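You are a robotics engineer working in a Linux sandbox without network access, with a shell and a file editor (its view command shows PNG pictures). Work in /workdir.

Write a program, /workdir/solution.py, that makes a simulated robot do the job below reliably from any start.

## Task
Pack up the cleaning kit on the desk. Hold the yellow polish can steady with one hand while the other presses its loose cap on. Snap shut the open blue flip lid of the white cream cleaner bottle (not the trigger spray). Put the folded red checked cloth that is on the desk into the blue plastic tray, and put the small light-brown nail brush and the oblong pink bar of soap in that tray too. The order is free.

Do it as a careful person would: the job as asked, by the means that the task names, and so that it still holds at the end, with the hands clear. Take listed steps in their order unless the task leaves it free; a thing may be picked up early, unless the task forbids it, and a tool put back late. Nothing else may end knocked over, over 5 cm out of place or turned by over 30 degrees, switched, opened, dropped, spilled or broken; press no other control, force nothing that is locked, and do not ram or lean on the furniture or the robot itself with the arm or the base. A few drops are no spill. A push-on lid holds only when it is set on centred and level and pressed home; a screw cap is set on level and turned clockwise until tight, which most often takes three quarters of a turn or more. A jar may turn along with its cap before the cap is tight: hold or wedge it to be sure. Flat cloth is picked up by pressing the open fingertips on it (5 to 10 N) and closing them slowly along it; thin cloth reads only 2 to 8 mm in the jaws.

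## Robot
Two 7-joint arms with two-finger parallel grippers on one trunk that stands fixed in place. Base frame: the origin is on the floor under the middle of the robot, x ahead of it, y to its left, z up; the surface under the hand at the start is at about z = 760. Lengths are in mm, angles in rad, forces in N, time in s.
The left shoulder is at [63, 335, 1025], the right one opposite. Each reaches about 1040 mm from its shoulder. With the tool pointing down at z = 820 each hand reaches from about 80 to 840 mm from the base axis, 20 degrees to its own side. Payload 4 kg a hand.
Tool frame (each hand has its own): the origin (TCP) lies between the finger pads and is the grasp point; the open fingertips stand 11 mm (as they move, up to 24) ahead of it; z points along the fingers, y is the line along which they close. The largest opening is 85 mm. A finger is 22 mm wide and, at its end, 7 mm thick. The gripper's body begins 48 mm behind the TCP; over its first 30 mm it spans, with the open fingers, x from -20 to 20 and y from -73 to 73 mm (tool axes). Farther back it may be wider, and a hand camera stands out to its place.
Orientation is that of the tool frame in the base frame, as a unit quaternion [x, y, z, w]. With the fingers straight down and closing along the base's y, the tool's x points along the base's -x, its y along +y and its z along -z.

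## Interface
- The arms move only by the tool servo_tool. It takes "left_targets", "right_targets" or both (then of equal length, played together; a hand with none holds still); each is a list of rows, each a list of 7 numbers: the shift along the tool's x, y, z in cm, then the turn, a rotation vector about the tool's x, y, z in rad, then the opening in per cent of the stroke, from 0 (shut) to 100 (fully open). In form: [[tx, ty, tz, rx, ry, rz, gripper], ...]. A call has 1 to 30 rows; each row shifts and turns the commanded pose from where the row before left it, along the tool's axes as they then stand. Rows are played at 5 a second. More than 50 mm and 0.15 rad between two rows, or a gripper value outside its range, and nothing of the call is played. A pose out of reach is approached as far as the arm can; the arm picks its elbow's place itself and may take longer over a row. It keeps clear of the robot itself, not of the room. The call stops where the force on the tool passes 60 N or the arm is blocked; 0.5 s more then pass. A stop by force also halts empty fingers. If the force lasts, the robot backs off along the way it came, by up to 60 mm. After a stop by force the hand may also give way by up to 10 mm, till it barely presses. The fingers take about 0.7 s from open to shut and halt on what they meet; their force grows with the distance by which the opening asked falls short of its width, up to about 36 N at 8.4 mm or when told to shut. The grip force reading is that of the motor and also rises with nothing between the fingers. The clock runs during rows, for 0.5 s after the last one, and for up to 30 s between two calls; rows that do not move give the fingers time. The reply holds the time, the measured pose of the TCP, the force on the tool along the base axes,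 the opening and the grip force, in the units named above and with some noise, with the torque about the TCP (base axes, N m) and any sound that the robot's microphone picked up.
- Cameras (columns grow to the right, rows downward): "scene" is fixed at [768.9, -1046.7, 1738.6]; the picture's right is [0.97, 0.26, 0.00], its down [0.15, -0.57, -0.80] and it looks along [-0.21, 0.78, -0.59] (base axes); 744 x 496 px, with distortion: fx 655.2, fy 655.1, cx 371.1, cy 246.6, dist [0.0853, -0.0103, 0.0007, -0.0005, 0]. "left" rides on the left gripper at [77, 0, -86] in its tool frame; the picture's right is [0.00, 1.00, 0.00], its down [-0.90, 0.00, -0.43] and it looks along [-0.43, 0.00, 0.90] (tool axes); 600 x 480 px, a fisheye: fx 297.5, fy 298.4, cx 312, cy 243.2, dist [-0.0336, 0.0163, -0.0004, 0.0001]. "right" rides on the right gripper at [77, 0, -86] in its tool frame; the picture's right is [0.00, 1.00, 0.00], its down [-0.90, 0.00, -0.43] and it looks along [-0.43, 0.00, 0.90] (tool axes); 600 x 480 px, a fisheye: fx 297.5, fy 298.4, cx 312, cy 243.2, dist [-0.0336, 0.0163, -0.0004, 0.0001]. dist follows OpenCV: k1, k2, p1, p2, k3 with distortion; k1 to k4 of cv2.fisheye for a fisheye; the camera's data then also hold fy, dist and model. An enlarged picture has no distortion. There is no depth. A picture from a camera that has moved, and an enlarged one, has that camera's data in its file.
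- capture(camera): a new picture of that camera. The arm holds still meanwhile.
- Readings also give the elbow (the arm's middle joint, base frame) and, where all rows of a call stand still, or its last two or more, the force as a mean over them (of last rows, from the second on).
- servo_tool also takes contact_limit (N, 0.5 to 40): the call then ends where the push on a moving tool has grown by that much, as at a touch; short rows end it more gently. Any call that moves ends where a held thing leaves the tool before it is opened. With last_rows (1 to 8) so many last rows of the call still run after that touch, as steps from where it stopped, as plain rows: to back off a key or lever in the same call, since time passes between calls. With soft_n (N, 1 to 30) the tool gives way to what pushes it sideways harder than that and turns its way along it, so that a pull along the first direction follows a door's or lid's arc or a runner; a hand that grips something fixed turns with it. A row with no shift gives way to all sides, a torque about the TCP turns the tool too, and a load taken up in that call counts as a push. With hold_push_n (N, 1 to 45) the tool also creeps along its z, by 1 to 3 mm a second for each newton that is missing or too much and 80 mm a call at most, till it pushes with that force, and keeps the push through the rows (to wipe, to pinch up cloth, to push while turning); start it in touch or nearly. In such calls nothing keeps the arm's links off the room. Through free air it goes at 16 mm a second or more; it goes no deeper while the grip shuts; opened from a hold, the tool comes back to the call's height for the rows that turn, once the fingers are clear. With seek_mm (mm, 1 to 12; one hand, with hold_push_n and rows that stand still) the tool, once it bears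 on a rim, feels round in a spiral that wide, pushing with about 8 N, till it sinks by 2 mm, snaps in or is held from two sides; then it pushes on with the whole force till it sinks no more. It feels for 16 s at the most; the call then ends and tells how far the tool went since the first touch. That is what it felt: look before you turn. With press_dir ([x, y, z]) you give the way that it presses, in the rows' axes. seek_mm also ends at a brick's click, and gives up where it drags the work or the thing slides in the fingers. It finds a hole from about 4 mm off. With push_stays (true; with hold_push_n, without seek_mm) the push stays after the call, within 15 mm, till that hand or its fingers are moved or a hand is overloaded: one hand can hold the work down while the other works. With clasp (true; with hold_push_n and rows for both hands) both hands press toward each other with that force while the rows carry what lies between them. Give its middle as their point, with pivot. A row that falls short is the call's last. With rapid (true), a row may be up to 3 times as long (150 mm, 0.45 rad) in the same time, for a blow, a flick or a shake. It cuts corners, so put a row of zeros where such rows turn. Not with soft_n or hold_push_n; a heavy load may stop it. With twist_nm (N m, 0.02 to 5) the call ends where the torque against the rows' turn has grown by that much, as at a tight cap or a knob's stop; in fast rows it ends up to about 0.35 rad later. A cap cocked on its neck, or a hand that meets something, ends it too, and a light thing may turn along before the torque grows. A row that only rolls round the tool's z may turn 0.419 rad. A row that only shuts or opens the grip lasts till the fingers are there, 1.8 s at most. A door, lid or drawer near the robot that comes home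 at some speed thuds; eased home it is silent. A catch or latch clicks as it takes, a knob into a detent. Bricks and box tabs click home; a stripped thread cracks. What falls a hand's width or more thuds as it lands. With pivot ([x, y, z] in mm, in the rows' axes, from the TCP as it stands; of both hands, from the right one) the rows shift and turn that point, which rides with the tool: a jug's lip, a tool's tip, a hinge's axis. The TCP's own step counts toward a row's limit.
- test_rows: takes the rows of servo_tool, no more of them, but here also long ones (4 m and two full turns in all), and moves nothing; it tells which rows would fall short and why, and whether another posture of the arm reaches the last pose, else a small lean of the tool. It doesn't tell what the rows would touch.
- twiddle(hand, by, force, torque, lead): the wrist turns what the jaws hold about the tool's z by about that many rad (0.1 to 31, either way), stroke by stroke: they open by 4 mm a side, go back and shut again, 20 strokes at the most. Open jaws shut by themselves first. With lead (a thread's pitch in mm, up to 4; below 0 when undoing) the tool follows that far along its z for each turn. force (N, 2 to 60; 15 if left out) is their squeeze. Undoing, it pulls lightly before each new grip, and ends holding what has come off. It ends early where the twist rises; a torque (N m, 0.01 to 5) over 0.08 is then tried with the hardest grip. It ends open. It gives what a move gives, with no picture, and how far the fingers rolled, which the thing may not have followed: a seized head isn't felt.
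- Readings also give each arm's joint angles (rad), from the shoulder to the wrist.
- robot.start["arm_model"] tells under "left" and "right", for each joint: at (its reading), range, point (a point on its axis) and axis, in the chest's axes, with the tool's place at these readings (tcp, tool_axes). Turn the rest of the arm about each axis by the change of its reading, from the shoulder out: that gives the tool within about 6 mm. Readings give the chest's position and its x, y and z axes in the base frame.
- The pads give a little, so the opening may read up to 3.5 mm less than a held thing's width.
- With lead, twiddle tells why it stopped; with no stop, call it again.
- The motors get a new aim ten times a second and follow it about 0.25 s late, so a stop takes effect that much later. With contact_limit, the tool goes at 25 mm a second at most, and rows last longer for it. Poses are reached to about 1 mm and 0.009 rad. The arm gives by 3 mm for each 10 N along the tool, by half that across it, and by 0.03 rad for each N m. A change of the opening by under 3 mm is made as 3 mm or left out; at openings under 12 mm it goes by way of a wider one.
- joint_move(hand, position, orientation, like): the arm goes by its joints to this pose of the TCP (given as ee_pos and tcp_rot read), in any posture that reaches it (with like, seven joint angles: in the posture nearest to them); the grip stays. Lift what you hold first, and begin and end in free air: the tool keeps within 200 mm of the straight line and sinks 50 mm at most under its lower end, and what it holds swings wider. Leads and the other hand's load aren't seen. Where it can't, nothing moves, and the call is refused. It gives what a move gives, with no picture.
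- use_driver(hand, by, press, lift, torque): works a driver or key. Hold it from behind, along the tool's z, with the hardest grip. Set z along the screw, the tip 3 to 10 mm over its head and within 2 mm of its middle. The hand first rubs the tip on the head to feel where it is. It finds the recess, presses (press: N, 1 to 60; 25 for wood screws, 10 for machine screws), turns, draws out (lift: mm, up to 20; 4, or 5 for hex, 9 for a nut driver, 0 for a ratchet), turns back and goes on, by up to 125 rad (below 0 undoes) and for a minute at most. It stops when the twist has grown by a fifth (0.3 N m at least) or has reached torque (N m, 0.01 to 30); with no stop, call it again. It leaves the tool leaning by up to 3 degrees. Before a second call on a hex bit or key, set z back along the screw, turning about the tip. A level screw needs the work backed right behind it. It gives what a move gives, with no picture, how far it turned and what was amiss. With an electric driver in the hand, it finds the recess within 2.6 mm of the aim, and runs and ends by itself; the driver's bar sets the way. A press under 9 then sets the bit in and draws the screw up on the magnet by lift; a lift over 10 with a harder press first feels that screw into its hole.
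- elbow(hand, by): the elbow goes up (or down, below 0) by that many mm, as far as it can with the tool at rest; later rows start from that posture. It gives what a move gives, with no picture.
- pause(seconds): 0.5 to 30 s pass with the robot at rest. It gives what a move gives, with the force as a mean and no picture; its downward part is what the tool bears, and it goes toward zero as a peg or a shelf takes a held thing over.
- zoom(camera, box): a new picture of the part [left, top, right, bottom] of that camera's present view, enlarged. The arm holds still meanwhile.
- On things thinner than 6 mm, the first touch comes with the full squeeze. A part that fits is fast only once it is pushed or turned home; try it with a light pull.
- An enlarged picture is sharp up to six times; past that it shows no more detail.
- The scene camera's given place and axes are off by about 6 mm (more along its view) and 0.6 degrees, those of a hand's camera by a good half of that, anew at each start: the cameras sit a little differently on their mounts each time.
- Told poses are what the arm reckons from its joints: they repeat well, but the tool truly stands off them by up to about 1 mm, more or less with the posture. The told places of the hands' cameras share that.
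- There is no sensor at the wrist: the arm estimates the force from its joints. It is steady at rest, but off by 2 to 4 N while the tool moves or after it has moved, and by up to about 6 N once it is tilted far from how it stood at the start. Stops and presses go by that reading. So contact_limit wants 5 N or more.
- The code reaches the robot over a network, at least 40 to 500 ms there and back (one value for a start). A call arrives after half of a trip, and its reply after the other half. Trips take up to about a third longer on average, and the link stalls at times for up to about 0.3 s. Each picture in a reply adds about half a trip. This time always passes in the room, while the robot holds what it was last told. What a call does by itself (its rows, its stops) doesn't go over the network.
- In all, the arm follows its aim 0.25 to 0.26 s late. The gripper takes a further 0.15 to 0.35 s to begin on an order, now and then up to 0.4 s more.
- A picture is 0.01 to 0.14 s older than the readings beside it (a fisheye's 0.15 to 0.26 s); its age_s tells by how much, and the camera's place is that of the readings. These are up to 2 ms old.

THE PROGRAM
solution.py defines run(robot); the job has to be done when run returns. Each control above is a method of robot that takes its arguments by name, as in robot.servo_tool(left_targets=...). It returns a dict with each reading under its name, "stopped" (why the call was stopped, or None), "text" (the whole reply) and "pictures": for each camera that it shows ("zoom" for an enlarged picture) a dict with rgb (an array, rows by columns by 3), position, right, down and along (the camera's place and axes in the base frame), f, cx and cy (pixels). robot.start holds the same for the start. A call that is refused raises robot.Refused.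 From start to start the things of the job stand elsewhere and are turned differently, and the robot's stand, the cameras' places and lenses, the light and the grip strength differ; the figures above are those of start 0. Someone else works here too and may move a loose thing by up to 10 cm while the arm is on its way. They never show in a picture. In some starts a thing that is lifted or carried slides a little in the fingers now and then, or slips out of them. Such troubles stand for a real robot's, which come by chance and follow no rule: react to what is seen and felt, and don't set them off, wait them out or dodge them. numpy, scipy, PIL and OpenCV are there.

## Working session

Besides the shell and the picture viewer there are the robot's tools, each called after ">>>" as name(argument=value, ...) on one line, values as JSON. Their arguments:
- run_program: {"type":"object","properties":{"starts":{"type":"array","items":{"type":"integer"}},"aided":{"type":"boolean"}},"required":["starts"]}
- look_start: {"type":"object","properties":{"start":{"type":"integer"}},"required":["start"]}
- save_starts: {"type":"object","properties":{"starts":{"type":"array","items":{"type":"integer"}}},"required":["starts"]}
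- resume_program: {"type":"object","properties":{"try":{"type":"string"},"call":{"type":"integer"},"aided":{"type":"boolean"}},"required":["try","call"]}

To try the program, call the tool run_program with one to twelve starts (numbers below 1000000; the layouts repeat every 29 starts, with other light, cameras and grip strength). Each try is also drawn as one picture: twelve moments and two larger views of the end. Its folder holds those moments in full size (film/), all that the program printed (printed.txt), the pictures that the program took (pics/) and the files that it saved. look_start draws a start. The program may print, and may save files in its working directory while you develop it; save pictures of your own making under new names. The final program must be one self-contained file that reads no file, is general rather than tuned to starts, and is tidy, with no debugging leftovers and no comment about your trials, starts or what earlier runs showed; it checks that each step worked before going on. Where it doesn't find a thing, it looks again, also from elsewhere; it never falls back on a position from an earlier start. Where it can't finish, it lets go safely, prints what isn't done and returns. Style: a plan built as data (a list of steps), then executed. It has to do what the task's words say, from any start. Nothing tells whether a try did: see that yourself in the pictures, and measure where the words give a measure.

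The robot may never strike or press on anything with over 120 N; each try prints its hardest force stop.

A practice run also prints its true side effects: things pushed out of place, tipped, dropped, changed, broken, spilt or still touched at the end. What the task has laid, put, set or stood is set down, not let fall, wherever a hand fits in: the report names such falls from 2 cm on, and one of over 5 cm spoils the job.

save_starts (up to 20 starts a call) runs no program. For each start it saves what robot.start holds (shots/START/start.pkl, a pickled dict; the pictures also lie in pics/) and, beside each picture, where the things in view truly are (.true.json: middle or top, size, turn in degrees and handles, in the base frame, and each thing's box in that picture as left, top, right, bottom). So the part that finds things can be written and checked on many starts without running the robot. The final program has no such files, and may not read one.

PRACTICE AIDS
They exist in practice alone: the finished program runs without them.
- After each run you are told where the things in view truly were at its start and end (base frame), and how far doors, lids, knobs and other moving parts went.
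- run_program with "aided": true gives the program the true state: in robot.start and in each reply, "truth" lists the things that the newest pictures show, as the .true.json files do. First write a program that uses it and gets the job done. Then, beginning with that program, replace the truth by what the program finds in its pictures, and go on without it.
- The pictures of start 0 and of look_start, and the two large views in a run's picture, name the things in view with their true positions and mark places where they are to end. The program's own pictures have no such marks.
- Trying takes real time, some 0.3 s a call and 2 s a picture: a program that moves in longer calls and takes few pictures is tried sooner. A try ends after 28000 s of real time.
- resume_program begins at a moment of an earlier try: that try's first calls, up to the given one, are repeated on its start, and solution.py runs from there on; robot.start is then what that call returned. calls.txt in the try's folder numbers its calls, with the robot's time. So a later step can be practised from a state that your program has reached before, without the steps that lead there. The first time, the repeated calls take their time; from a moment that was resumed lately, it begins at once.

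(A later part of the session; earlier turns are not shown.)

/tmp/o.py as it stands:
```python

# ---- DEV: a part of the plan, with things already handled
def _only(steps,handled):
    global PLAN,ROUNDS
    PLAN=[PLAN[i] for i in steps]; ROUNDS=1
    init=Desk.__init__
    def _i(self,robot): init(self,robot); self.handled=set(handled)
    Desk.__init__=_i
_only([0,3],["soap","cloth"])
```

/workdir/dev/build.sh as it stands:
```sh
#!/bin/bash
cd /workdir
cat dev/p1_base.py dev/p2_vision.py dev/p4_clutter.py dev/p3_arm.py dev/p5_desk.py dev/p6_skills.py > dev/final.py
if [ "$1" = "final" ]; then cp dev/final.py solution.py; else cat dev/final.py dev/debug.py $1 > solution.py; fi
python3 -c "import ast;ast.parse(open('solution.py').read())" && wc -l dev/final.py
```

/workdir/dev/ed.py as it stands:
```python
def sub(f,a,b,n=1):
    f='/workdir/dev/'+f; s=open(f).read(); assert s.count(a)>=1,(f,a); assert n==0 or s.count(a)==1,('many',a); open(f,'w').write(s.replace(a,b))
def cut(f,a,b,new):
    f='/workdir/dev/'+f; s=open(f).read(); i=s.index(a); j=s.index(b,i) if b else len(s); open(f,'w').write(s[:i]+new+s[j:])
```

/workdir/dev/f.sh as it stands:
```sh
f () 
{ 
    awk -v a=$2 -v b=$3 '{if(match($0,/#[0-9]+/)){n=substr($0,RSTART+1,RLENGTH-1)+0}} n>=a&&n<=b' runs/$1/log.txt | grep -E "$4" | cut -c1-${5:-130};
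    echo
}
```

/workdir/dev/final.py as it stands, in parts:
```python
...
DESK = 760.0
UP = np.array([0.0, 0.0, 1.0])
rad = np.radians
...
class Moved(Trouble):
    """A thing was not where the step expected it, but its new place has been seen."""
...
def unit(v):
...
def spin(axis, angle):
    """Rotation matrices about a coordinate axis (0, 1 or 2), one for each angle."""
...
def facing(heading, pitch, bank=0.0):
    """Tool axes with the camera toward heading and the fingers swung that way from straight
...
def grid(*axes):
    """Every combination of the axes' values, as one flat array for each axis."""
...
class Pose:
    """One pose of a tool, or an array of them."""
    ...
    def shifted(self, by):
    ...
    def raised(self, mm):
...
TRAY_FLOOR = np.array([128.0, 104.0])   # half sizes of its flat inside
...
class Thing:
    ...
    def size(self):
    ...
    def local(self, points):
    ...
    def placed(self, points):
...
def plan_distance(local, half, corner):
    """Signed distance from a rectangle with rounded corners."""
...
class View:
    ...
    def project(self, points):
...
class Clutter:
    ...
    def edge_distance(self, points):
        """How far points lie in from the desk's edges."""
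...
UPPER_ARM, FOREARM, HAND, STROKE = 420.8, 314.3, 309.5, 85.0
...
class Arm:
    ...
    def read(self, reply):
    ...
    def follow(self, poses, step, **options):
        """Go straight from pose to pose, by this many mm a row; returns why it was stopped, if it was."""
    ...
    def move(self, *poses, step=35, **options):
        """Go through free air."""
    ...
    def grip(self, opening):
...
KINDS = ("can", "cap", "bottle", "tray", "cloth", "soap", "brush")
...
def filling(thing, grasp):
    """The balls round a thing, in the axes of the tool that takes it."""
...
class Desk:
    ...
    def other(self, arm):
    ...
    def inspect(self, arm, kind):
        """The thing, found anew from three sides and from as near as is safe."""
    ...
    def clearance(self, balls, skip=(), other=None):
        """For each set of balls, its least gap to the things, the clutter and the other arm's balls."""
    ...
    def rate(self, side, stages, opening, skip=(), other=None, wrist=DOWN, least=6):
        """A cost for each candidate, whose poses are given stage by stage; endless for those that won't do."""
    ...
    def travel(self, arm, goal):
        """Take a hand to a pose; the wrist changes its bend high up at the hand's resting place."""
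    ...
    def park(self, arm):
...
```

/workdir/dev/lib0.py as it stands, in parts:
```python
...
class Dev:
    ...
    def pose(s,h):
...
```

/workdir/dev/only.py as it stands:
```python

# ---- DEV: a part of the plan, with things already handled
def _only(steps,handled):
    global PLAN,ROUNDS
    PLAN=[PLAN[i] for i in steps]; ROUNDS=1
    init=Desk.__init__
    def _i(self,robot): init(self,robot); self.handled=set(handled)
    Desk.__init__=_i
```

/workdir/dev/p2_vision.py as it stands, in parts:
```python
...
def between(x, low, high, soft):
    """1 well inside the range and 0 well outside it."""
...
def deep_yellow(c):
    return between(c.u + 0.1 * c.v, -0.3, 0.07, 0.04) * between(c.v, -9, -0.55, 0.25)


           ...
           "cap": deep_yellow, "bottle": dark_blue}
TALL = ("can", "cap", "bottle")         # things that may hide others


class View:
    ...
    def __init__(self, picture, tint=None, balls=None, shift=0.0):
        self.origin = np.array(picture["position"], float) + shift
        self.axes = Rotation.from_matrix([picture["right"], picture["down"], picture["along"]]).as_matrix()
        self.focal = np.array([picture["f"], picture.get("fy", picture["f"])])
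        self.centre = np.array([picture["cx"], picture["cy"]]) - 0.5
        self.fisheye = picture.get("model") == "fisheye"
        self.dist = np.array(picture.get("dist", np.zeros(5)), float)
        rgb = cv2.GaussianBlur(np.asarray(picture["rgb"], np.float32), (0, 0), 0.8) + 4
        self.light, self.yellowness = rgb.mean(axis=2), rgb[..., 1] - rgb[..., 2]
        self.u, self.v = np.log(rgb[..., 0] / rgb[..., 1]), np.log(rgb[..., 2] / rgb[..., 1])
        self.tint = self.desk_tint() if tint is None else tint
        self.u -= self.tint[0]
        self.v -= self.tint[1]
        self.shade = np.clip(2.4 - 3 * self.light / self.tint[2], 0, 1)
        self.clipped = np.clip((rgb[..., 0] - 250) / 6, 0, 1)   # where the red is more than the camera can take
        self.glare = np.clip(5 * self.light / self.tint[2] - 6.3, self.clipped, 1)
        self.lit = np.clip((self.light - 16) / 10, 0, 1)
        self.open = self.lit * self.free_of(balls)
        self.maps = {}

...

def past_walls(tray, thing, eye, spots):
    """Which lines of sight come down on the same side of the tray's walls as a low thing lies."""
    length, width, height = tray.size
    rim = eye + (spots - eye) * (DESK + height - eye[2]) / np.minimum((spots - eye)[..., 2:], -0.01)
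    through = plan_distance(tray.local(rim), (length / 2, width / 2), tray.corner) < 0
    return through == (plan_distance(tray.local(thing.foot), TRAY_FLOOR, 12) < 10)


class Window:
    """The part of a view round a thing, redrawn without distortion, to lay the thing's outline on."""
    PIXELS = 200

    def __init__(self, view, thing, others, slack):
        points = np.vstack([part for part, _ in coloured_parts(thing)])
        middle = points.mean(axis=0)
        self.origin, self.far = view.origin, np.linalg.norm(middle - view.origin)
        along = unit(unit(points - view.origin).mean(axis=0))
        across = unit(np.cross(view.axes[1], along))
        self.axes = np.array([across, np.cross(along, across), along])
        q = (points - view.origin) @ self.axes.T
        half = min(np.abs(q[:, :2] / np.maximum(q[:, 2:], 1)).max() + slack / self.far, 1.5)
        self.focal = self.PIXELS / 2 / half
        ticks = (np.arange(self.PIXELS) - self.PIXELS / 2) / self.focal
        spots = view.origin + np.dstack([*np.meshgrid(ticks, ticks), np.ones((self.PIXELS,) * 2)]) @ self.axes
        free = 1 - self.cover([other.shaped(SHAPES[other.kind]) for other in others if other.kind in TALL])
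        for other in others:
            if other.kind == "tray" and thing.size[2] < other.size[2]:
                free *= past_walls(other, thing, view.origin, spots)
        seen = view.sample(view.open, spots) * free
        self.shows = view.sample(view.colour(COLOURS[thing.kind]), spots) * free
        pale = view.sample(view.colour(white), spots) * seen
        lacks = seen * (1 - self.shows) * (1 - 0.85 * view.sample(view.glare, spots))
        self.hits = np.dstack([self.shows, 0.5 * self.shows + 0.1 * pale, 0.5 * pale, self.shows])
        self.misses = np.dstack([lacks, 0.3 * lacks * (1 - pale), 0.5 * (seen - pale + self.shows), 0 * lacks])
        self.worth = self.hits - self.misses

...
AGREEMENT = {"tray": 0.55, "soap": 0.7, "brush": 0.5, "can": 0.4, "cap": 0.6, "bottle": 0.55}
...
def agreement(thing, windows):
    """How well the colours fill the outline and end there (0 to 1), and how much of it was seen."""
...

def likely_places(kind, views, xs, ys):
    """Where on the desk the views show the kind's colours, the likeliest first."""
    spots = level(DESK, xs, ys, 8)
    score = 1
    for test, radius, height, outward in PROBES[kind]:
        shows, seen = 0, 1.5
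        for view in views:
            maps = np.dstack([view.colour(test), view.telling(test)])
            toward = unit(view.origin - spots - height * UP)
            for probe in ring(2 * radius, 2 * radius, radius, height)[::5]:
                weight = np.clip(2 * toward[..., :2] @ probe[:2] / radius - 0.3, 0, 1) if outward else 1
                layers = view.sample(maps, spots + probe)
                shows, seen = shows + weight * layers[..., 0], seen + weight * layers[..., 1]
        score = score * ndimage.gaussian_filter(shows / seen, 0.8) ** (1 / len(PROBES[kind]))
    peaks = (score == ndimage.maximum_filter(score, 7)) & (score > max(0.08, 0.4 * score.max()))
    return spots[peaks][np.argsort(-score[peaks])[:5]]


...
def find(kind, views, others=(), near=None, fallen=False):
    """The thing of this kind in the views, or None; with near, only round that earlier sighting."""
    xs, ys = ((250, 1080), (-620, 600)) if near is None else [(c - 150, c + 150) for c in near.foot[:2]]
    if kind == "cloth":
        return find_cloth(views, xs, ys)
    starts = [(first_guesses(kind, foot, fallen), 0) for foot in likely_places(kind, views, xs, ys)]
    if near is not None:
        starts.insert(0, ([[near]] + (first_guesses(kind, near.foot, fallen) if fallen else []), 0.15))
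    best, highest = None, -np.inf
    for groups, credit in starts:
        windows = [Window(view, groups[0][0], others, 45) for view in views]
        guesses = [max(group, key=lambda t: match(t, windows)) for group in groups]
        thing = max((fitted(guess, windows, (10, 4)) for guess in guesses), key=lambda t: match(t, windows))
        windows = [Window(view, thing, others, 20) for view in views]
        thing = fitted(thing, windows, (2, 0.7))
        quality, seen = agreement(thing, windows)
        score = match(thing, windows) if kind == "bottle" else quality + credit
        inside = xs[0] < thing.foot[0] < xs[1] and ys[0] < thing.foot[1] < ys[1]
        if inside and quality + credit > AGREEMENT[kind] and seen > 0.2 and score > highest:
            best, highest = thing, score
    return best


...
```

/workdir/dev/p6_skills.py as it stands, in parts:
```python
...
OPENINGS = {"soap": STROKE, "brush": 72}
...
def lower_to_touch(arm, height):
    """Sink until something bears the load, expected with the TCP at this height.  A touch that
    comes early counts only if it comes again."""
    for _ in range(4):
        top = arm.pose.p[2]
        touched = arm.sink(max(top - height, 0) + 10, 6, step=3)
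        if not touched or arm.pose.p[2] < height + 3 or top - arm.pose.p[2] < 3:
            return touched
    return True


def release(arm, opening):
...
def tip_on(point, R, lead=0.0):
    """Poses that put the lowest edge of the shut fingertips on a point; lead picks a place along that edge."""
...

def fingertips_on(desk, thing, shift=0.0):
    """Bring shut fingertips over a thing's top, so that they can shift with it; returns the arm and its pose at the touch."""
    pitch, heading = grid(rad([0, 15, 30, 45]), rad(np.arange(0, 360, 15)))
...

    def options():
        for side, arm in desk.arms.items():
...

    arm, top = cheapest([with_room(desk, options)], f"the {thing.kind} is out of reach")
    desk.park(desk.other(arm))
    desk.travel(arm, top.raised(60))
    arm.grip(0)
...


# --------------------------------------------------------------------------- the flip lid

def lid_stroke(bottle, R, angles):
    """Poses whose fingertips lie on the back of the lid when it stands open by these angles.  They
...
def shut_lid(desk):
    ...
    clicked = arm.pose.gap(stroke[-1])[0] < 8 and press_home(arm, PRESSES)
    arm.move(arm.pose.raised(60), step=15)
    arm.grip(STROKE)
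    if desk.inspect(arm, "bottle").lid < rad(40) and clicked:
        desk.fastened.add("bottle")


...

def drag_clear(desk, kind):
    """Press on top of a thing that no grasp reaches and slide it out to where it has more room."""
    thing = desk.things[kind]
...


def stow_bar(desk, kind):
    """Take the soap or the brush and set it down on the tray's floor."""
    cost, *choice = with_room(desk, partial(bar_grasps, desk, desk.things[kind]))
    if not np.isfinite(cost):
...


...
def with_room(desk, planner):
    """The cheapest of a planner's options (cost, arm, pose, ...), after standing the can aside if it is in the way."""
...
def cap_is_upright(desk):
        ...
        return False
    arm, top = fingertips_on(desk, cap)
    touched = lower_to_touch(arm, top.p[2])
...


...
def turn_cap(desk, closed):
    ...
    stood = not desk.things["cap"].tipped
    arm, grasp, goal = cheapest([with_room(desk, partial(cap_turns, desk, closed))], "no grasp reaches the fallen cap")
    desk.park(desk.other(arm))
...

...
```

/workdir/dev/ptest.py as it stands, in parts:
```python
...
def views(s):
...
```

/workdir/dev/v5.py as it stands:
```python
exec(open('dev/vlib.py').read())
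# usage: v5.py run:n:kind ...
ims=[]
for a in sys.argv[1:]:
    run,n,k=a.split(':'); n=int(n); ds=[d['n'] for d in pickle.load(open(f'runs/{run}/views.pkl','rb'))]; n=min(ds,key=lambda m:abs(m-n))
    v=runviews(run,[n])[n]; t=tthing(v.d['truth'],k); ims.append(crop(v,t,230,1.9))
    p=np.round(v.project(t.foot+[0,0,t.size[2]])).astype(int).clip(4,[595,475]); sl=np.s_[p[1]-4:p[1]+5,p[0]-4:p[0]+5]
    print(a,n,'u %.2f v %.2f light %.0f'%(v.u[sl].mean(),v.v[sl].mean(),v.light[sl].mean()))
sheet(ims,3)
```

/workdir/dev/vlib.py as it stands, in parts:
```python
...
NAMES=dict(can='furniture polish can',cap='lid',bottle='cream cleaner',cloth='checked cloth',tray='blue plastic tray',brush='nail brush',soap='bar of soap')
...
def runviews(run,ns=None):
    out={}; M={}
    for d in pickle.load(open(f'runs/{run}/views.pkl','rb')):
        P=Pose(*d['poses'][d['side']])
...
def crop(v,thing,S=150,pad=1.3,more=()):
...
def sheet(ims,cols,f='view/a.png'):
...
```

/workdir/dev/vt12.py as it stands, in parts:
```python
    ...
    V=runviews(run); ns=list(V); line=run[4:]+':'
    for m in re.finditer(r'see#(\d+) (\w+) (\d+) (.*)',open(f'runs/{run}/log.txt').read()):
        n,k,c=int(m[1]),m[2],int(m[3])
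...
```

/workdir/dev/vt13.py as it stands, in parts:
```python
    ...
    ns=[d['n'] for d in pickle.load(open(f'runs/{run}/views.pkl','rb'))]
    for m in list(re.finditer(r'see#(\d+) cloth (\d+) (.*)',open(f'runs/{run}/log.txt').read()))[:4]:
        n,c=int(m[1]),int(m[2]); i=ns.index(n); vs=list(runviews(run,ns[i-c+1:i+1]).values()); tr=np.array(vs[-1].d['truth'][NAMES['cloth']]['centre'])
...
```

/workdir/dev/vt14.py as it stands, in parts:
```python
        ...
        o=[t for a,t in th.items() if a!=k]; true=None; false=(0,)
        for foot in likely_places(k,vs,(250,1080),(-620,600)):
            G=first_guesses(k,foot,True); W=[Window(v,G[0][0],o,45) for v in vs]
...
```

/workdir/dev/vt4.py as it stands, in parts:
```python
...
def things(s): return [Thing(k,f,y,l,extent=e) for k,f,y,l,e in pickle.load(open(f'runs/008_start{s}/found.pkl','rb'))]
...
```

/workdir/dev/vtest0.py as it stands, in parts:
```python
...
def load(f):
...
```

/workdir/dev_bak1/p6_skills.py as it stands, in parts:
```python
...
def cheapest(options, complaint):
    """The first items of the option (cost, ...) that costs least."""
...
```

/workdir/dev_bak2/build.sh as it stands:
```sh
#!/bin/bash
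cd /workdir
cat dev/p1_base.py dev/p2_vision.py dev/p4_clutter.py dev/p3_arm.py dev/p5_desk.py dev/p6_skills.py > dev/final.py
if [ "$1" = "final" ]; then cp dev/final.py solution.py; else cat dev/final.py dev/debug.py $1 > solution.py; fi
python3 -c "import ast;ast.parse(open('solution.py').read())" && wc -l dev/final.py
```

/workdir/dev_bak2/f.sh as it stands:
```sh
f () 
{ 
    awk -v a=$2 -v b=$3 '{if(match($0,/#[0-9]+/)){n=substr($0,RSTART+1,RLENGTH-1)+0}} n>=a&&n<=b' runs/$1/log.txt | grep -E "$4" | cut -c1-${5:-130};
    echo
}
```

```bash
cd /workdir && cat > /tmp/e5.py <<'EOF'
exec(open('/workdir/dev/ed.py').read())
cut('p6_skills.py','def fingertips_on','\n\n# --------------------------------------------------------------------------- the flip lid','''def touch_top(desk, thing, shift=0.0):
    """Let shut fingertips down on a thing's top, with room to shift them; returns the arm, and whether they met it."""
    pitch, heading, aside = grid(rad([0, 15, 30, 45]), rad(np.arange(0, 360, 15)), [0, -9, 9])
    tops = tip_on(thing.placed(np.column_stack([0 * aside, aside, thing.size[2] + 0 * aside])), facing(heading, pitch))

    def options():
        for side, arm in desk.arms.items():
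            cost = desk.rate(side, [tops.raised(60), tops, tops.shifted(shift)], 0, (thing.kind,), least=2)
            cost += desk.rate(side, [tops.raised(60)], STROKE) + pitch + np.abs(aside) / 6
            yield cost.min(), arm, tops[np.argmin(cost)]

    arm, top = cheapest([with_room(desk, options)], f"the {thing.kind} is out of reach")
    desk.park(desk.other(arm))
    desk.travel(arm, top.raised(60))
    arm.grip(0)
    return arm, lower_to_touch(arm, top.p[2])


def hand_off(arm):
    arm.move(arm.pose.raised(65), step=15)
    arm.grip(STROKE)


def drag_clear(desk, kind):
    """Slide a thing that no grasp reaches out to where it has more room, by its top or, if that is open, by its rim."""
    thing = desk.things[kind]
    far, way = grid([30, 55, 80, 110], rad(np.arange(0, 360, 15)))
    shifts = far[:, None] * spin(2, way)[..., 0]
    balls = filling(thing, Pose(-8 * UP, np.eye(3)))
    gaps = desk.clearance(balls + np.linspace(0, np.column_stack([shifts, 0 * far]), 8)[:, :, None], (kind,))
    rolls = (np.abs(np.cos(way - thing.yaw)) > 0.55) & (kind == "cap" and thing.tipped > 0)
    clear = (gaps.min(axis=0) > min(gaps[0, 0] - 1, 5)) & (desk.clutter.edge_distance(thing.foot + shifts) > 70) & ~rolls
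    cost = np.maximum(70 - gaps[-1], 0) / 5 + far / 50 + np.maximum(thing.foot[0] + shifts[:, 0] - 760, 0) / 15
    shift, = cheapest(zip(cost[clear], shifts[clear]), f"no grasp reaches the {kind}")
    arm, touched = touch_top(desk, thing, shift)
    pressing = {"hold_push_n": 7, "press_dir": (-UP @ arm.pose.R).tolist()}
    arm.follow([arm.pose.shifted(shift)], 6, **(pressing if touched else {"contact_limit": 10}))
    hand_off(arm)
    desk.things[kind] = replace(thing, foot=thing.foot + shift)
    raise Moved(f"the {kind} had to be drawn out first")


def within_reach(desk, kind, planner):
    """The arm and the poses of a planner's best grasp on a thing; where there is none, the thing is drawn out for another try."""
    cost, *choice = with_room(desk, planner)
    if not np.isfinite(cost):
        desk.handled.add(kind)
        drag_clear(desk, kind)
    return choice
''')
cut('p6_skills.py','''def drag_clear(desk, kind):
    """Press on top''','def stow_bar','')
cut('p6_skills.py','''    cost, *choice = with_room(desk, partial(bar_grasps''','''    desk.park(desk.other(arm))
    arm.grip(OPENINGS''','''    arm, grasp = within_reach(desk, kind, partial(bar_grasps, desk, desk.things[kind]))
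''')
cut('p6_skills.py','''    arm, top = fingertips_on(desk, cap)''','''    return touched


def free_spot''','''    arm, touched = touch_top(desk, cap)
    hand_off(arm)
''')
sub('p6_skills.py','''cheapest([with_room(desk, partial(cap_turns, desk, closed))], "no grasp reaches the fallen cap")''','''within_reach(desk, "cap", partial(cap_turns, desk, closed))''')
sub('p6_skills.py','''    arm.move(arm.pose.raised(60), step=15)
    arm.grip(STROKE)
    if desk.inspect(arm, "bottle")''','''    hand_off(arm)
    if desk.inspect(arm, "bottle")''')
# tray walls in the search
cut('p2_vision.py','def past_walls','class Window:','''def past_walls(others, feet, eye, spots):
    """Which lines of sight come down on the same side of the tray's walls as low things at these feet lie."""
    tray = next((other for other in others if other.kind == "tray"), None)
    if tray is None:
        return True
    length, width, height = tray.size
    rim = eye + (spots - eye) * (DESK + height - eye[2]) / np.minimum((spots - eye)[..., 2:], -0.01)
    through = plan_distance(tray.local(rim), (length / 2, width / 2), tray.corner) < 0
    return through == (plan_distance(tray.local(feet), TRAY_FLOOR, 12) < 8)


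''')
sub('p2_vision.py','''        for other in others:
            if other.kind == "tray" and thing.size[2] < other.size[2]:
                free *= past_walls(other, thing, view.origin, spots)
''','''        if thing.kind in LOW:
            free *= past_walls(others, thing.foot, view.origin, spots)
''')
sub('p2_vision.py','''TALL = ("can", "cap", "bottle")         # things that may hide others
''','''TALL = ("can", "cap", "bottle")         # things that may hide others
LOW = ("soap", "brush", "cap")          # things that the tray's walls may hide
''')
sub('p2_vision.py','def likely_places(kind, views, xs, ys):','def likely_places(kind, views, others, xs, ys):')
sub('p2_vision.py','likely_places(kind, views, xs, ys)]','likely_places(kind, views, others, xs, ys)]')
sub('p2_vision.py','''            toward = unit(view.origin - spots - height * UP)
''','''            toward = unit(view.origin - spots - height * UP)
            unhidden = past_walls(others, spots, view.origin, spots + height * UP) if kind in LOW else 1
''')
sub('p2_vision.py','''- 0.3, 0, 1) if outward else 1''','''- 0.3, 0, 1) if outward else unhidden''')
sub('vt14.py','likely_places(k,vs,','likely_places(k,vs,o,')
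EOF
python3 /tmp/e5.py && dev/build.sh && python3 dev/vt11.py 019_start42:175:brush 019_start42:183:brush 019_start42:183:brush:8; python3 dev/v5.py 019_start42:181:brush 019_start42:183:brush 019_start42:173:brush
```

```text
1672 dev/final.py
019_start42:175:brush tilt90 yaw-94.0 ->  {0: [0, 0], 1: [0, 0, 90, 90], 2: [0, -140]}
019_start42:183:brush tilt90 yaw-94.0 ->  {0: [0, 0], 1: [219, 195, 0, 1], 2: [728, 706]}
019_start42:183:brush:8 tilt90 yaw-94.0 ->  {0: [0, 0], 1: [181, 183, 14, -564], 2: [576, 563]}
019_start42:181:brush 181 u 0.07 v -0.11 light 58
019_start42:183:brush 183 u 0.03 v -0.02 light 82
019_start42:173:brush 172 u 0.01 v -0.02 light 100
```

View /workdir/view/a.png

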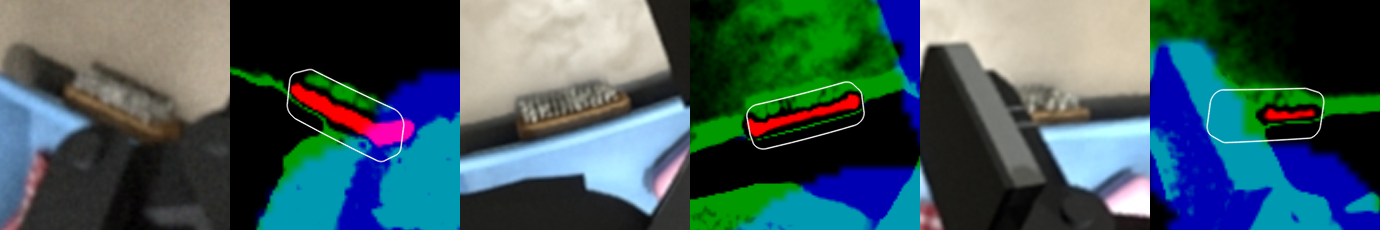

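```bash
cd /workdir && (cat dev/drop.py dev/only.py; echo '_only([0,5],[]); ROUNDS=2') > /tmp/o.py; dev/build.sh /tmp/o.py
```

```text
1672 dev/final.py
```

>>> run_program(starts=[38,40,46,47,48,58], aided=true)

```text
start 38: the program ran to its end; ended at 505 s after 196 calls; force stops 0; side effects: none; picture: runs/020_start38/film.png
truly, at the start (base frame, mm): furniture polish can middle [862.0, -50.0, 857.0], turned 83.0 degrees; cream cleaner flip lid middle [620.0, -330.0, 987.0], turned to 80.0 degrees (shut 0.0, open 150.0); checked cloth middle [518.0, 177.0, 765.0], its own corners [[615.0, 81.0, 761.0], [603.0, 81.0, 768.0], [618.0, 123.0, 766.0], [614.0, 98.0, 764.0]], 25% lying open; blue plastic tray middle [454.0, -78.0, 790.0], turned -90.0 degrees; nail brush middle [853.0, 234.0, 777.0], turned 49.0 degrees; bar of soap middle [692.0, 195.0, 775.0], turned -84.0 degrees; cream cleaner middle [620.0, -350.0, 863.0], turned 0.0 degrees
truly, at the end (base frame, mm): furniture polish can middle [862.0, -50.0, 857.0], turned 83.0 degrees; cream cleaner flip lid middle [620.0, -330.0, 987.0], turned to 80.0 degrees (shut 0.0, open 150.0); checked cloth middle [518.0, 177.0, 765.0], its own corners [[615.0, 81.0, 761.0], [603.0, 81.0, 768.0], [618.0, 123.0, 766.0], [614.0, 98.0, 764.0]], 25% lying open; blue plastic tray middle [454.0, -78.0, 790.0], turned -90.0 degrees; nail brush middle [853.0, 234.0, 777.0], turned 49.0 degrees; bar of soap middle [692.0, 195.0, 775.0], turned -84.0 degrees; cream cleaner middle [620.0, -350.0, 863.0], turned 0.0 degrees
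truly, parts that move: cream cleaner flip lid turns from 0 (shut) to 150 (open) degrees: 80 at the start, 80 to 80 on the way, 80 at the end; spray bottle trigger turns from 0 (shut) to 20 (open) degrees: -0 at the start, -0 to -0 on the way, -0 at the end
#26 dropped cap
#52 the cap is not quite where it was
#60 the cap is not quite where it was
#70 the cap is not quite where it was
#78 the cap is not quite where it was
#86 the cap is not quite where it was
#94 the cap is not quite where it was
All done.

start 40: the program ran to its end; ended at 437 s after 174 calls; force stops 0; side effects: none; picture: runs/020_start40/film.png
truly, at the start (base frame, mm): furniture polish can middle [748.0, 25.0, 857.0], turned -160.0 degrees; cream cleaner flip lid middle [570.0, -280.0, 987.0], turned to 80.0 degrees (shut 0.0, open 150.0); checked cloth middle [468.0, 227.0, 765.0], its own corners [[565.0, 131.0, 761.0], [553.0, 131.0, 768.0], [568.0, 173.0, 766.0], [564.0, 148.0, 764.0]], 25% lying open; blue plastic tray middle [480.0, -96.0, 790.0], turned 72.0 degrees; nail brush middle [640.0, 302.0, 777.0], turned -178.0 degrees; bar of soap middle [825.0, 146.0, 775.0], turned 98.0 degrees; cream cleaner middle [570.0, -300.0, 863.0], turned 0.0 degrees
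truly, at the end (base frame, mm): furniture polish can middle [750.0, 25.0, 857.0], turned -160.0 degrees; cream cleaner flip lid middle [570.0, -280.0, 987.0], turned to 80.0 degrees (shut 0.0, open 150.0); checked cloth middle [468.0, 227.0, 765.0], its own corners [[565.0, 131.0, 761.0], [553.0, 131.0, 768.0], [568.0, 173.0, 766.0], [564.0, 148.0, 764.0]], 25% lying open; blue plastic tray middle [480.0, -96.0, 790.0], turned 72.0 degrees; nail brush middle [640.0, 302.0, 777.0], turned -178.0 degrees; bar of soap middle [825.0, 146.0, 775.0], turned 98.0 degrees; cream cleaner middle [570.0, -300.0, 863.0], turned 0.0 degrees; spray bottle trigger middle [894.0, 294.0, 985.0], turned to -0.0 degrees (shut 0.0, open 20.0); tumbler middle [770.0, -630.0, 806.0], turned 0.0 degrees
truly, parts that move: cream cleaner flip lid turns from 0 (shut) to 150 (open) degrees: 80 at the start, 80 to 80 on the way, 80 at the end; spray bottle trigger turns from 0 (shut) to 20 (open) degrees: -0 at the start, -0 to -0 on the way, -0 at the end
#26 dropped cap
#77 the right hand was stopped: r16 the held thing left the tool
All done.

start 46: the program ran to its end; ended at 361 s after 132 calls; force stops 0; side effects: none; picture: runs/020_start46/film.png
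truly, at the start (base frame, mm): furniture polish can middle [809.0, 121.0, 857.0], turned -70.0 degrees; cream cleaner flip lid middle [570.0, -280.0, 987.0], turned to 80.0 degrees (shut 0.0, open 150.0); checked cloth middle [468.0, 227.0, 765.0], its own corners [[565.0, 131.0, 761.0], [553.0, 131.0, 768.0], [568.0, 173.0, 766.0], [564.0, 148.0, 764.0]], 25% lying open; blue plastic tray middle [444.0, -91.0, 790.0], turned -74.0 degrees; nail brush middle [653.0, 210.0, 777.0], turned -124.0 degrees; bar of soap middle [813.0, 298.0, 775.0], turned 0.0 degrees; cream cleaner middle [570.0, -300.0, 863.0], turned 0.0 degrees
truly, at the end (base frame, mm): furniture polish can middle [809.0, 122.0, 857.0], turned -69.0 degrees; cream cleaner flip lid middle [570.0, -280.0, 987.0], turned to 80.0 degrees (shut 0.0, open 150.0); checked cloth middle [468.0, 227.0, 765.0], its own corners [[565.0, 131.0, 761.0], [553.0, 131.0, 768.0], [568.0, 173.0, 766.0], [564.0, 148.0, 764.0]], 25% lying open; blue plastic tray middle [444.0, -91.0, 790.0], turned -74.0 degrees; nail brush middle [653.0, 210.0, 777.0], turned -124.0 degrees; bar of soap middle [813.0, 298.0, 775.0], turned 0.0 degrees; cream cleaner middle [570.0, -300.0, 863.0], turned 0.0 degrees; spray bottle trigger middle [894.0, 294.0, 985.0], turned to -0.0 degrees (shut 0.0, open 20.0); tumbler middle [770.0, -630.0, 806.0], turned 0.0 degrees
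truly, parts that move: cream cleaner flip lid turns from 0 (shut) to 150 (open) degrees: 80 at the start, 80 to 80 on the way, 80 at the end; spray bottle trigger turns from 0 (shut) to 20 (open) degrees: -0 at the start, -0 to -0 on the way, -0 at the end
#26 dropped cap
All done.

start 47: the program ran to its end; ended at 419 s after 150 calls; force stops 0; side effects: none; picture: runs/020_start47/film.png
truly, at the start (base frame, mm): furniture polish can middle [770.0, -62.0, 857.0], turned -66.0 degrees; cream cleaner flip lid middle [620.0, -330.0, 987.0], turned to 80.0 degrees (shut 0.0, open 150.0); checked cloth middle [518.0, 177.0, 765.0], its own corners [[615.0, 81.0, 761.0], [603.0, 81.0, 768.0], [618.0, 123.0, 766.0], [614.0, 98.0, 764.0]], 25% lying open; blue plastic tray middle [525.0, -128.0, 790.0], turned 67.0 degrees; nail brush middle [890.0, 84.0, 777.0], turned -7.0 degrees; bar of soap middle [661.0, 151.0, 775.0], turned 101.0 degrees; cream cleaner middle [620.0, -350.0, 863.0], turned 0.0 degrees
truly, at the end (base frame, mm): furniture polish can middle [758.0, -41.0, 857.0], turned -67.0 degrees; cream cleaner flip lid middle [620.0, -330.0, 987.0], turned to 80.0 degrees (shut 0.0, open 150.0); checked cloth middle [518.0, 177.0, 765.0], its own corners [[615.0, 81.0, 761.0], [603.0, 81.0, 768.0], [618.0, 123.0, 766.0], [614.0, 98.0, 764.0]], 25% lying open; blue plastic tray middle [525.0, -128.0, 790.0], turned 67.0 degrees; nail brush middle [890.0, 84.0, 777.0], turned -7.0 degrees; bar of soap middle [661.0, 151.0, 775.0], turned 101.0 degrees; cream cleaner middle [620.0, -350.0, 863.0], turned 0.0 degrees
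truly, parts that move: cream cleaner flip lid turns from 0 (shut) to 150 (open) degrees: 80 at the start, 80 to 80 on the way, 80 at the end; spray bottle trigger turns from 0 (shut) to 20 (open) degrees: -0 at the start, -0 to -0 on the way, -0 at the end
#26 dropped cap
All done.

start 48: the program ran to its end; ended at 548 s after 194 calls; force stops 0; side effects: none; picture: runs/020_start48/film.png
truly, at the start (base frame, mm): furniture polish can middle [845.0, 128.0, 857.0], turned 99.0 degrees; cream cleaner flip lid middle [620.0, -280.0, 987.0], turned to 80.0 degrees (shut 0.0, open 150.0); checked cloth middle [518.0, 227.0, 765.0], its own corners [[615.0, 131.0, 761.0], [603.0, 131.0, 768.0], [618.0, 173.0, 766.0], [614.0, 148.0, 764.0]], 25% lying open; blue plastic tray middle [469.0, -95.0, 790.0], turned 104.0 degrees; nail brush middle [869.0, -39.0, 777.0], turned -40.0 degrees; bar of soap middle [691.0, 283.0, 775.0], turned 29.0 degrees; cream cleaner middle [620.0, -300.0, 863.0], turned 0.0 degrees
truly, at the end (base frame, mm): furniture polish can middle [845.0, 127.0, 857.0], turned 99.0 degrees; cream cleaner flip lid middle [620.0, -280.0, 987.0], turned to 80.0 degrees (shut 0.0, open 150.0); checked cloth middle [518.0, 227.0, 765.0], its own corners [[615.0, 131.0, 761.0], [603.0, 131.0, 768.0], [618.0, 173.0, 766.0], [614.0, 148.0, 764.0]], 25% lying open; blue plastic tray middle [469.0, -95.0, 790.0], turned 104.0 degrees; nail brush middle [869.0, -39.0, 777.0], turned -40.0 degrees; bar of soap middle [691.0, 283.0, 775.0], turned 29.0 degrees; cream cleaner middle [620.0, -300.0, 863.0], turned 0.0 degrees
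truly, parts that move: cream cleaner flip lid turns from 0 (shut) to 150 (open) degrees: 80 at the start, 80 to 80 on the way, 80 at the end; spray bottle trigger turns from 0 (shut) to 20 (open) degrees: -0 at the start, -0 to -0 on the way, -0 at the end
#26 dropped cap
#60 the cap is not quite where it was
#79 the cap is not where it was
#109 the cap is not quite where it was
#126 the cap is not quite where it was
#132 the cap is not where it was
#162 the cap is not where it was
#193 the cap is not quite where it was
Not done: press the cap on the can

start 58: the program ran to its end; ended at 388 s after 143 calls; force stops 0; side effects: none; picture: runs/020_start58/film.png
truly, at the start (base frame, mm): furniture polish can middle [682.0, -107.0, 857.0], turned 76.0 degrees; cream cleaner flip lid middle [570.0, -330.0, 987.0], turned to 80.0 degrees (shut 0.0, open 150.0); checked cloth middle [468.0, 177.0, 765.0], its own corners [[565.0, 81.0, 761.0], [553.0, 81.0, 768.0], [568.0, 123.0, 766.0], [564.0, 98.0, 764.0]], 25% lying open; blue plastic tray middle [443.0, -113.0, 790.0], turned -68.0 degrees; nail brush middle [795.0, 96.0, 777.0], turned 132.0 degrees; bar of soap middle [743.0, 220.0, 775.0], turned -20.0 degrees; cream cleaner middle [570.0, -350.0, 863.0], turned 0.0 degrees
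truly, at the end (base frame, mm): furniture polish can middle [683.0, -107.0, 857.0], turned 77.0 degrees; cream cleaner flip lid middle [570.0, -330.0, 987.0], turned to 80.0 degrees (shut 0.0, open 150.0); checked cloth middle [468.0, 177.0, 765.0], its own corners [[565.0, 81.0, 761.0], [553.0, 81.0, 768.0], [568.0, 123.0, 766.0], [564.0, 98.0, 764.0]], 25% lying open; blue plastic tray middle [443.0, -113.0, 790.0], turned -68.0 degrees; nail brush middle [795.0, 96.0, 777.0], turned 132.0 degrees; bar of soap middle [743.0, 220.0, 775.0], turned -20.0 degrees; cream cleaner middle [570.0, -350.0, 863.0], turned 0.0 degrees; lid middle [683.0, -107.0, 950.0], turned 170.0 degrees; spray bottle trigger middle [894.0, 244.0, 985.0], turned to -0.0 degrees (shut 0.0, open 20.0)
truly, parts that move: cream cleaner flip lid turns from 0 (shut) to 150 (open) degrees: 80 at the start, 80 to 80 on the way, 80 at the end; spray bottle trigger turns from 0 (shut) to 20 (open) degrees: -0 at the start, -0 to -0 on the way, -0 at the end
#26 dropped cap
All done.
```

```bash
cd /workdir && source dev/f.sh; f 020_start38 40 110 'see.*cap|JUMP|TROU|NEAR' 110;  f 020_start48 40 200 'see.*cap|JUMP|TROU|NEAR' 110; f 020_start40 72 90 'cap|JUMP|TROU|NEAR' 170
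```

```text
   see#43 cap 4 [819,-220] 19 tip1 q0.83 err[-1,1] z789 tilt90
   see#50 cap 3 [821,-219] 22 tip1 q0.87 err[1,2] z789 tilt90
   see#52 cap 1 [829,-238] 29 tip1 q0.53 err[9,-17] z789 tilt90
TROUBLE the cap is not quite where it was
   see#58 cap 3 [821,-219] 23 tip1 q0.92 err[1,2] z789 tilt90
   see#60 cap 1 [831,-241] 29 tip1 q0.53 err[11,-20] z789 tilt90
TROUBLE the cap is not quite where it was
   see#66 cap 3 [821,-219] 23 tip1 q0.92 err[1,2] z789 tilt90
   see#68 cap 1 [827,-234] 29 tip1 q0.53 err[7,-13] z789 tilt90
   see#70 cap 1 [843,-253] 42 tip1 q0.60 err[23,-32] z789 tilt90
TROUBLE the cap is not quite where it was
   see#76 cap 3 [821,-219] 22 tip1 q0.92 err[1,2] z789 tilt90
   see#78 cap 1 [835,-247] 30 tip1 q0.52 err[15,-26] z789 tilt90
TROUBLE the cap is not quite where it was
   see#84 cap 3 [821,-219] 23 tip1 q0.92 err[1,2] z789 tilt90
   see#86 cap 1 [835,-247] 31 tip1 q0.52 err[15,-26] z789 tilt90
TROUBLE the cap is not quite where it was
   see#92 cap 3 [821,-220] 23 tip1 q0.92 err[1,1] z789 tilt90
   see#94 cap 1 [832,-243] 29 tip1 q0.54 err[12,-22] z789 tilt90
TROUBLE the cap is not quite where it was
   see#100 cap 3 [821,-220] 23 tip1 q0.91 err[1,1] z789 tilt90
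   see#102 cap 1 [825,-231] 27 tip1 q0.56 err[5,-10] z789 tilt90
   see#104 cap 1 [829,-237] 27 tip1 q0.50 err[9,-16] z789 tilt90
   NEAR#105 r cap 6 ball21
   NEAR#106 r cap 6 ball21

   see#42 cap 4 [769,80] 0  q0.82 err[5,1] z786 tilt180
   see#49 cap 3 [766,81] 0  q0.57 err[2,2] z786 tilt180
   see#58 cap 1 [769,83] 0  q0.69 err[5,4] z786 tilt180
   see#60 cap 1 [805,97] 0  q0.48 err[41,18] z786 tilt180
TROUBLE the cap is not quite where it was
   see#66 cap 3 [766,81] 0  q0.49 err[2,2] z786 tilt180
   see#77 cap 1 [769,83] 0  q0.68 err[5,4] z786 tilt180
   see#79 cap 1 NONE {'centre': [764.0, 79.0, 786.0], 'yaw': 25.0, 'tilt': 180, 'foot_top_z': [760.0, 812.0], 
TROUBLE the cap is not where it was
   see#91 cap 4 [770,80] 0  q0.83 err[6,1] z786 tilt180
   see#98 cap 3 [766,81] 0  q0.59 err[2,2] z786 tilt180
   see#107 cap 1 [768,82] 0  q0.72 err[4,3] z786 tilt180
   see#109 cap 1 [802,95] 0  q0.51 err[38,16] z786 tilt180
TROUBLE the cap is not quite where it was
   see#115 cap 3 [766,81] 0  q0.53 err[2,2] z786 tilt180
   see#124 cap 1 [769,83] 0  q0.71 err[5,4] z786 tilt180
   see#126 cap 1 [810,98] 0  q0.47 err[46,19] z786 tilt180
TROUBLE the cap is not quite where it was
   see#132 cap 3 NONE {'centre': [764.0, 79.0, 786.0], 'yaw': 25.0, 'tilt': 180, 'foot_top_z': [760.0, 812.0],
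TROUBLE the cap is not where it was
   see#144 cap 4 [769,80] 0  q0.83 err[5,1] z786 tilt180
   see#151 cap 3 [766,80] 0  q0.60 err[2,1] z786 tilt180
   see#160 cap 1 [769,83] 0  q0.67 err[5,4] z786 tilt180
   see#162 cap 1 NONE {'centre': [764.0, 79.0, 786.0], 'yaw': 25.0, 'tilt': 180, 'foot_top_z': [760.0, 812.0],
TROUBLE the cap is not where it was
   see#175 cap 4 [770,80] 0  q0.82 err[6,1] z786 tilt180
   see#182 cap 3 [766,81] 0  q0.58 err[2,2] z786 tilt180
   see#191 cap 1 [768,82] 0  q0.70 err[4,3] z786 tilt180
   see#193 cap 1 [803,97] 0  q0.47 err[39,18] z786 tilt180
TROUBLE the cap is not quite where it was

   see#73 cap 1 [876,-6] 0  q0.69 err[2,-1] z786 tilt180
#76 t209 r 3 [875.3,-5.6,835.1] [0,45] F[-0,-1,-2] w52.1 J[0.2,0.8,0.5,0.5,-0.9]   [cap [-4,-1,2] t180]
#77 t213 r 16 [706.7,-271.7,835] [-78,-28] F[1,-3,-0] w47.5 J[-0.2,0.8,-0.3,1.4,-1.2] STOP r16 the held thing left the tool  [cap [-74,-11,96] t180]
TROUBLE the right hand was stopped: r16 the held thing left the tool
#78 t214 r 2 [706.7,-272.2,834.9] [-78,-28] F[0,-2,-0] w85.3 J[-0.2,0.8,-0.3,1.4,-1.2]   [cap [-74,-12,96] t180]
== carry_out press the cap on the can cpu22
   see#89 cap 4 [699,-163] 0  q0.82 err[2,-2] z786 tilt180
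```

```bash
cd /workdir && cat > dev/v8.py <<'EOF'
# v8.py run:n:kind : crop + colour map, outline as last known
exec(open('dev/vlib.py').read())
ims=[]
for a in sys.argv[1:]:
    run,n,k=a.split(':'); n=int(n); v=runviews(run,[n])[n]; f,y,l,e,tp=v.d['things'][k]; t=Thing(k,f,y,l,tp,e); ims.append(crop(v,t,230,1.2))
    p=np.round(v.project(t.middle)).astype(int).clip(4,[595,475]); sl=np.s_[p[1]-4:p[1]+5,p[0]-4:p[0]+5]
    print(a,'u %.2f v %.2f light %.0f'%(v.u[sl].mean(),v.v[sl].mean(),v.light[sl].mean()),v.rgb[sl].mean((0,1)).round(),v.tint.round(2))
sheet(ims,3)
EOF
python3 dev/v8.py 020_start38:52:cap 020_start38:70:cap 020_start48:58:cap 020_start48:60:cap 020_start48:66:cap 020_start48:64:cap
```

```text
020_start38:52:cap u 0.35 v -0.72 light 15 [21. 10.  2.] [  0.18  -0.2  124.37]
020_start38:70:cap u 0.33 v -0.73 light 15 [20. 11.  2.] [  0.18  -0.2  124.37]
020_start48:58:cap u 0.21 v -1.62 light 47 [71. 50.  5.] [ 1.2000e-01 -1.7000e-01  1.3344e+02]
020_start48:60:cap u 0.21 v -1.42 light 44 [67. 47.  6.] [ 1.2000e-01 -1.7000e-01  1.3344e+02]
020_start48:66:cap u 0.02 v -0.04 light 62 [66. 58. 48.] [ 1.2000e-01 -1.7000e-01  1.3344e+02]
020_start48:64:cap u 0.00 v -0.01 light 85 [93. 82. 69.] [ 1.2000e-01 -1.7000e-01  1.3344e+02]
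```

View /workdir/view/a.png

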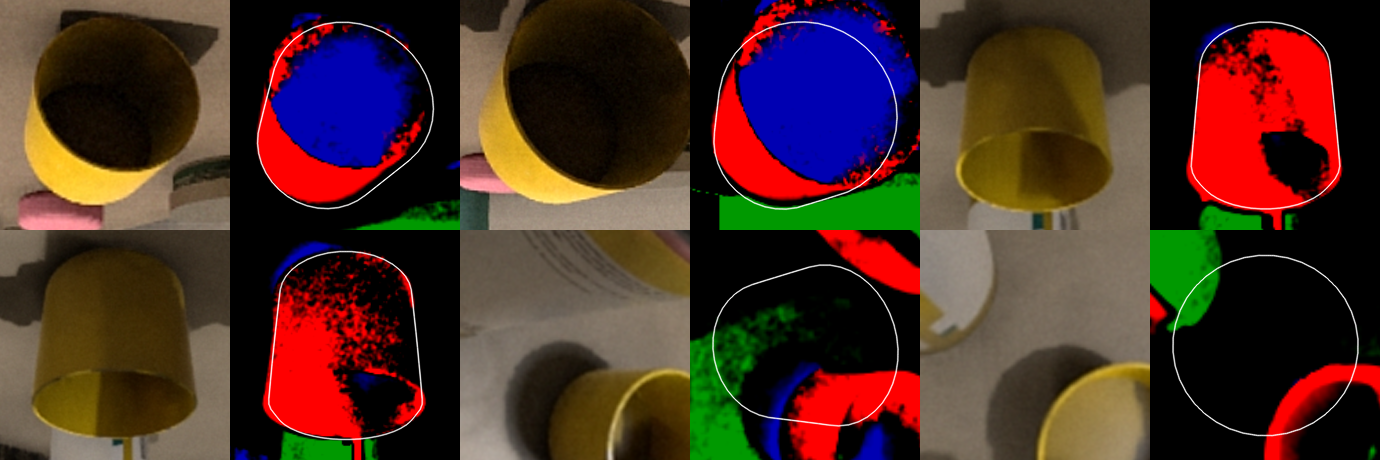

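```bash
cd /workdir && cat > dev/vt15.py <<'EOF'
# replay sightings from the logged prior; summary + outliers.  usage: kinds runs
exec(open('dev/vlib.py').read())
import re
from multiprocessing import Pool
kinds=sys.argv[1].split(',')
def one(run):
    L=open(f'runs/{run}/log.txt').read(); ns=[d['n'] for d in pickle.load(open(f'runs/{run}/views.pkl','rb'))]; out=[]; seen=set()
    for m in re.finditer(r'see#(\d+) (\w+) (\d+) (.*)',L):
        n,k,c=int(m[1]),m[2],int(m[3])
        if k not in kinds or (c>=4 and (k,c) in seen and not os.environ.get('ALL')): continue
        seen.add((k,c)); i=ns.index(n); vs=list(runviews(run,ns[i-c+1:i+1]).values()); d=vs[-1].d; tr=d['truth'].get(NAMES[k])
        if not tr or tr['centre'][2]>900: continue
        th={a:Thing(a,f,y,l,*r,extent=e) for a,(f,y,l,e,*r) in d['things'].items()}
        if not th: th={a:Thing(a,f,y,l,*r,extent=e) for a,(f,y,l,e,*r) in runviews(run,[ns[i+1]])[ns[i+1]].d['things'].items() if KINDS.index(a)<KINDS.index(k)}
        o=[t for a,t in th.items() if a!=k]; near=th.get(k)
        if near is not None and c==1 and np.linalg.norm(near.foot[:2]-tr['centre'][:2])<30: near=replace(near,foot=np.array([*tr['centre'][:2],760.])+[2,-2,0])
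        t=find(k,vs,o,near,c>1 and (tr.get('tilt',0)>20 or near is None and n>10))
        out.append((k,f'{run[:3]}_{run[9:]}#{n}',c,tr.get('tilt',0)>20,*((np.linalg.norm(t.foot[:2]-tr['centre'][:2]),agreement(t,[Window(v,t,o,20) for v in vs])[0]) if t else (99,0))))
    return out
R=sum(Pool(2).map(one,sys.argv[2:],1),[])
for k in kinds:
  for fallen in (0,1):
    r=[x for x in R if x[0]==k and x[3]==fallen]
    if r: e=np.array([x[4:] for x in r]); print(k,'fallen' if fallen else 'upright',len(r),'err med %.1f p90 %.1f'%tuple(np.percentile(e[:,0],[50,90])),'q med %.2f p10 %.2f'%tuple(np.percentile(e[:,1],[50,10])),' '.join(f'{x[1]}({x[2]}):{x[4]:.0f}/{x[5]:.2f}' for x in sorted(r,key=lambda x:-x[4]) [:14] if x[4]>6 or x[5]<AGREEMENT[k]-.05))
EOF
RUNS=$(cd runs; ls -d 016_* 020_* 019_start4[045] 018_start3*); time python3 dev/vt15.py cap $RUNS
cat > /tmp/e6.py <<'EOF'
exec(open('/workdir/dev/ed.py').read())
sub('p2_vision.py','between(c.u + 0.1 * c.v, -0.3, 0.07, 0.04) * between(c.v, -9, -0.55, 0.25)','between(c.u + 0.1 * c.v, -0.3, 0.07 + 0.3 * c.shade, 0.04) * between(c.v, -9, -0.55, 0.25)')
sub('p2_vision.py','self.lit = np.clip((self.light - 16) / 10, 0, 1)','self.lit = np.clip((rgb.max(axis=2) - 17) / 9, 0, 1)')
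EOF
python3 /tmp/e6.py; dev/build.sh; python3 dev/vt15.py cap $RUNS
```

```text
cap upright 78 err med 1.3 p90 2.7 q med 0.89 p10 0.83 
cap fallen 102 err med 2.9 p90 28.6 q med 0.83 p10 0.52 019_45#226(8):99/0.00 020_48#79(1):99/0.00 020_48#132(3):99/0.00 020_48#162(1):99/0.00 018_30#286(1):54/0.52 020_48#126(1):49/0.47 020_48#60(1):46/0.48 020_48#193(1):43/0.47 020_48#109(1):42/0.51 020_38#86(1):37/0.53 020_38#60(1):29/0.53 020_38#70(1):26/0.54 020_38#94(1):25/0.54 020_38#78(1):24/0.53
1672 dev/final.py
cap upright 78 err med 1.3 p90 2.7 q med 0.89 p10 0.83 
cap fallen 102 err med 2.1 p90 4.5 q med 0.90 p10 0.79 019_45#226(8):99/0.00 019_45#233(3):14/0.67 019_45#250(3):10/0.65 019_45#268(3):9/0.66
real	0m23.019s
user	0m42.941s
sys	0m1.503s
```

```bash
cd /workdir && RUNS=$(cd runs; ls -d 013_* 016_* 018_* 019_* 020_*); time python3 dev/vt15.py soap,brush,can,tray,bottle $RUNS
```

```text
soap upright 160 err med 1.4 p90 3.2 q med 0.90 p10 0.84 019_42#87(1):9/0.89 018_41#143(1):7/0.86
soap fallen 8 err med 1.6 p90 2.1 q med 0.90 p10 0.86 
brush upright 137 err med 1.3 p90 2.8 q med 0.86 p10 0.77 019_39#138(1):46/0.91
brush fallen 22 err med 2.5 p90 4.4 q med 0.88 p10 0.82 019_42#183(8):99/0.00
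can upright 137 err med 5.7 p90 9.1 q med 0.86 p10 0.73 018_43#342(1):13/0.83 019_44#265(1):13/0.87 020_47#13(1):12/0.86 020_47#58(1):12/0.86 013_19#91(1):12/0.88 020_47#113(1):11/0.86 018_43#237(1):10/0.86 020_46#96(1):10/0.86 016_34#105(1):10/0.86 016_31#90(1):10/0.85 019_44#267(1):10/0.88 018_41#243(1):9/0.84 013_17#88(1):9/0.86 019_39#300(1):9/0.85
tray upright 118 err med 2.0 p90 3.6 q med 0.87 p10 0.83 018_39#181(2):8/0.81 019_45#172(2):6/0.87
bottle upright 122 err med 1.3 p90 2.4 q med 0.83 p10 0.79 
real	3m9.087s
user	6m1.479s
sys	0m4.382s
```

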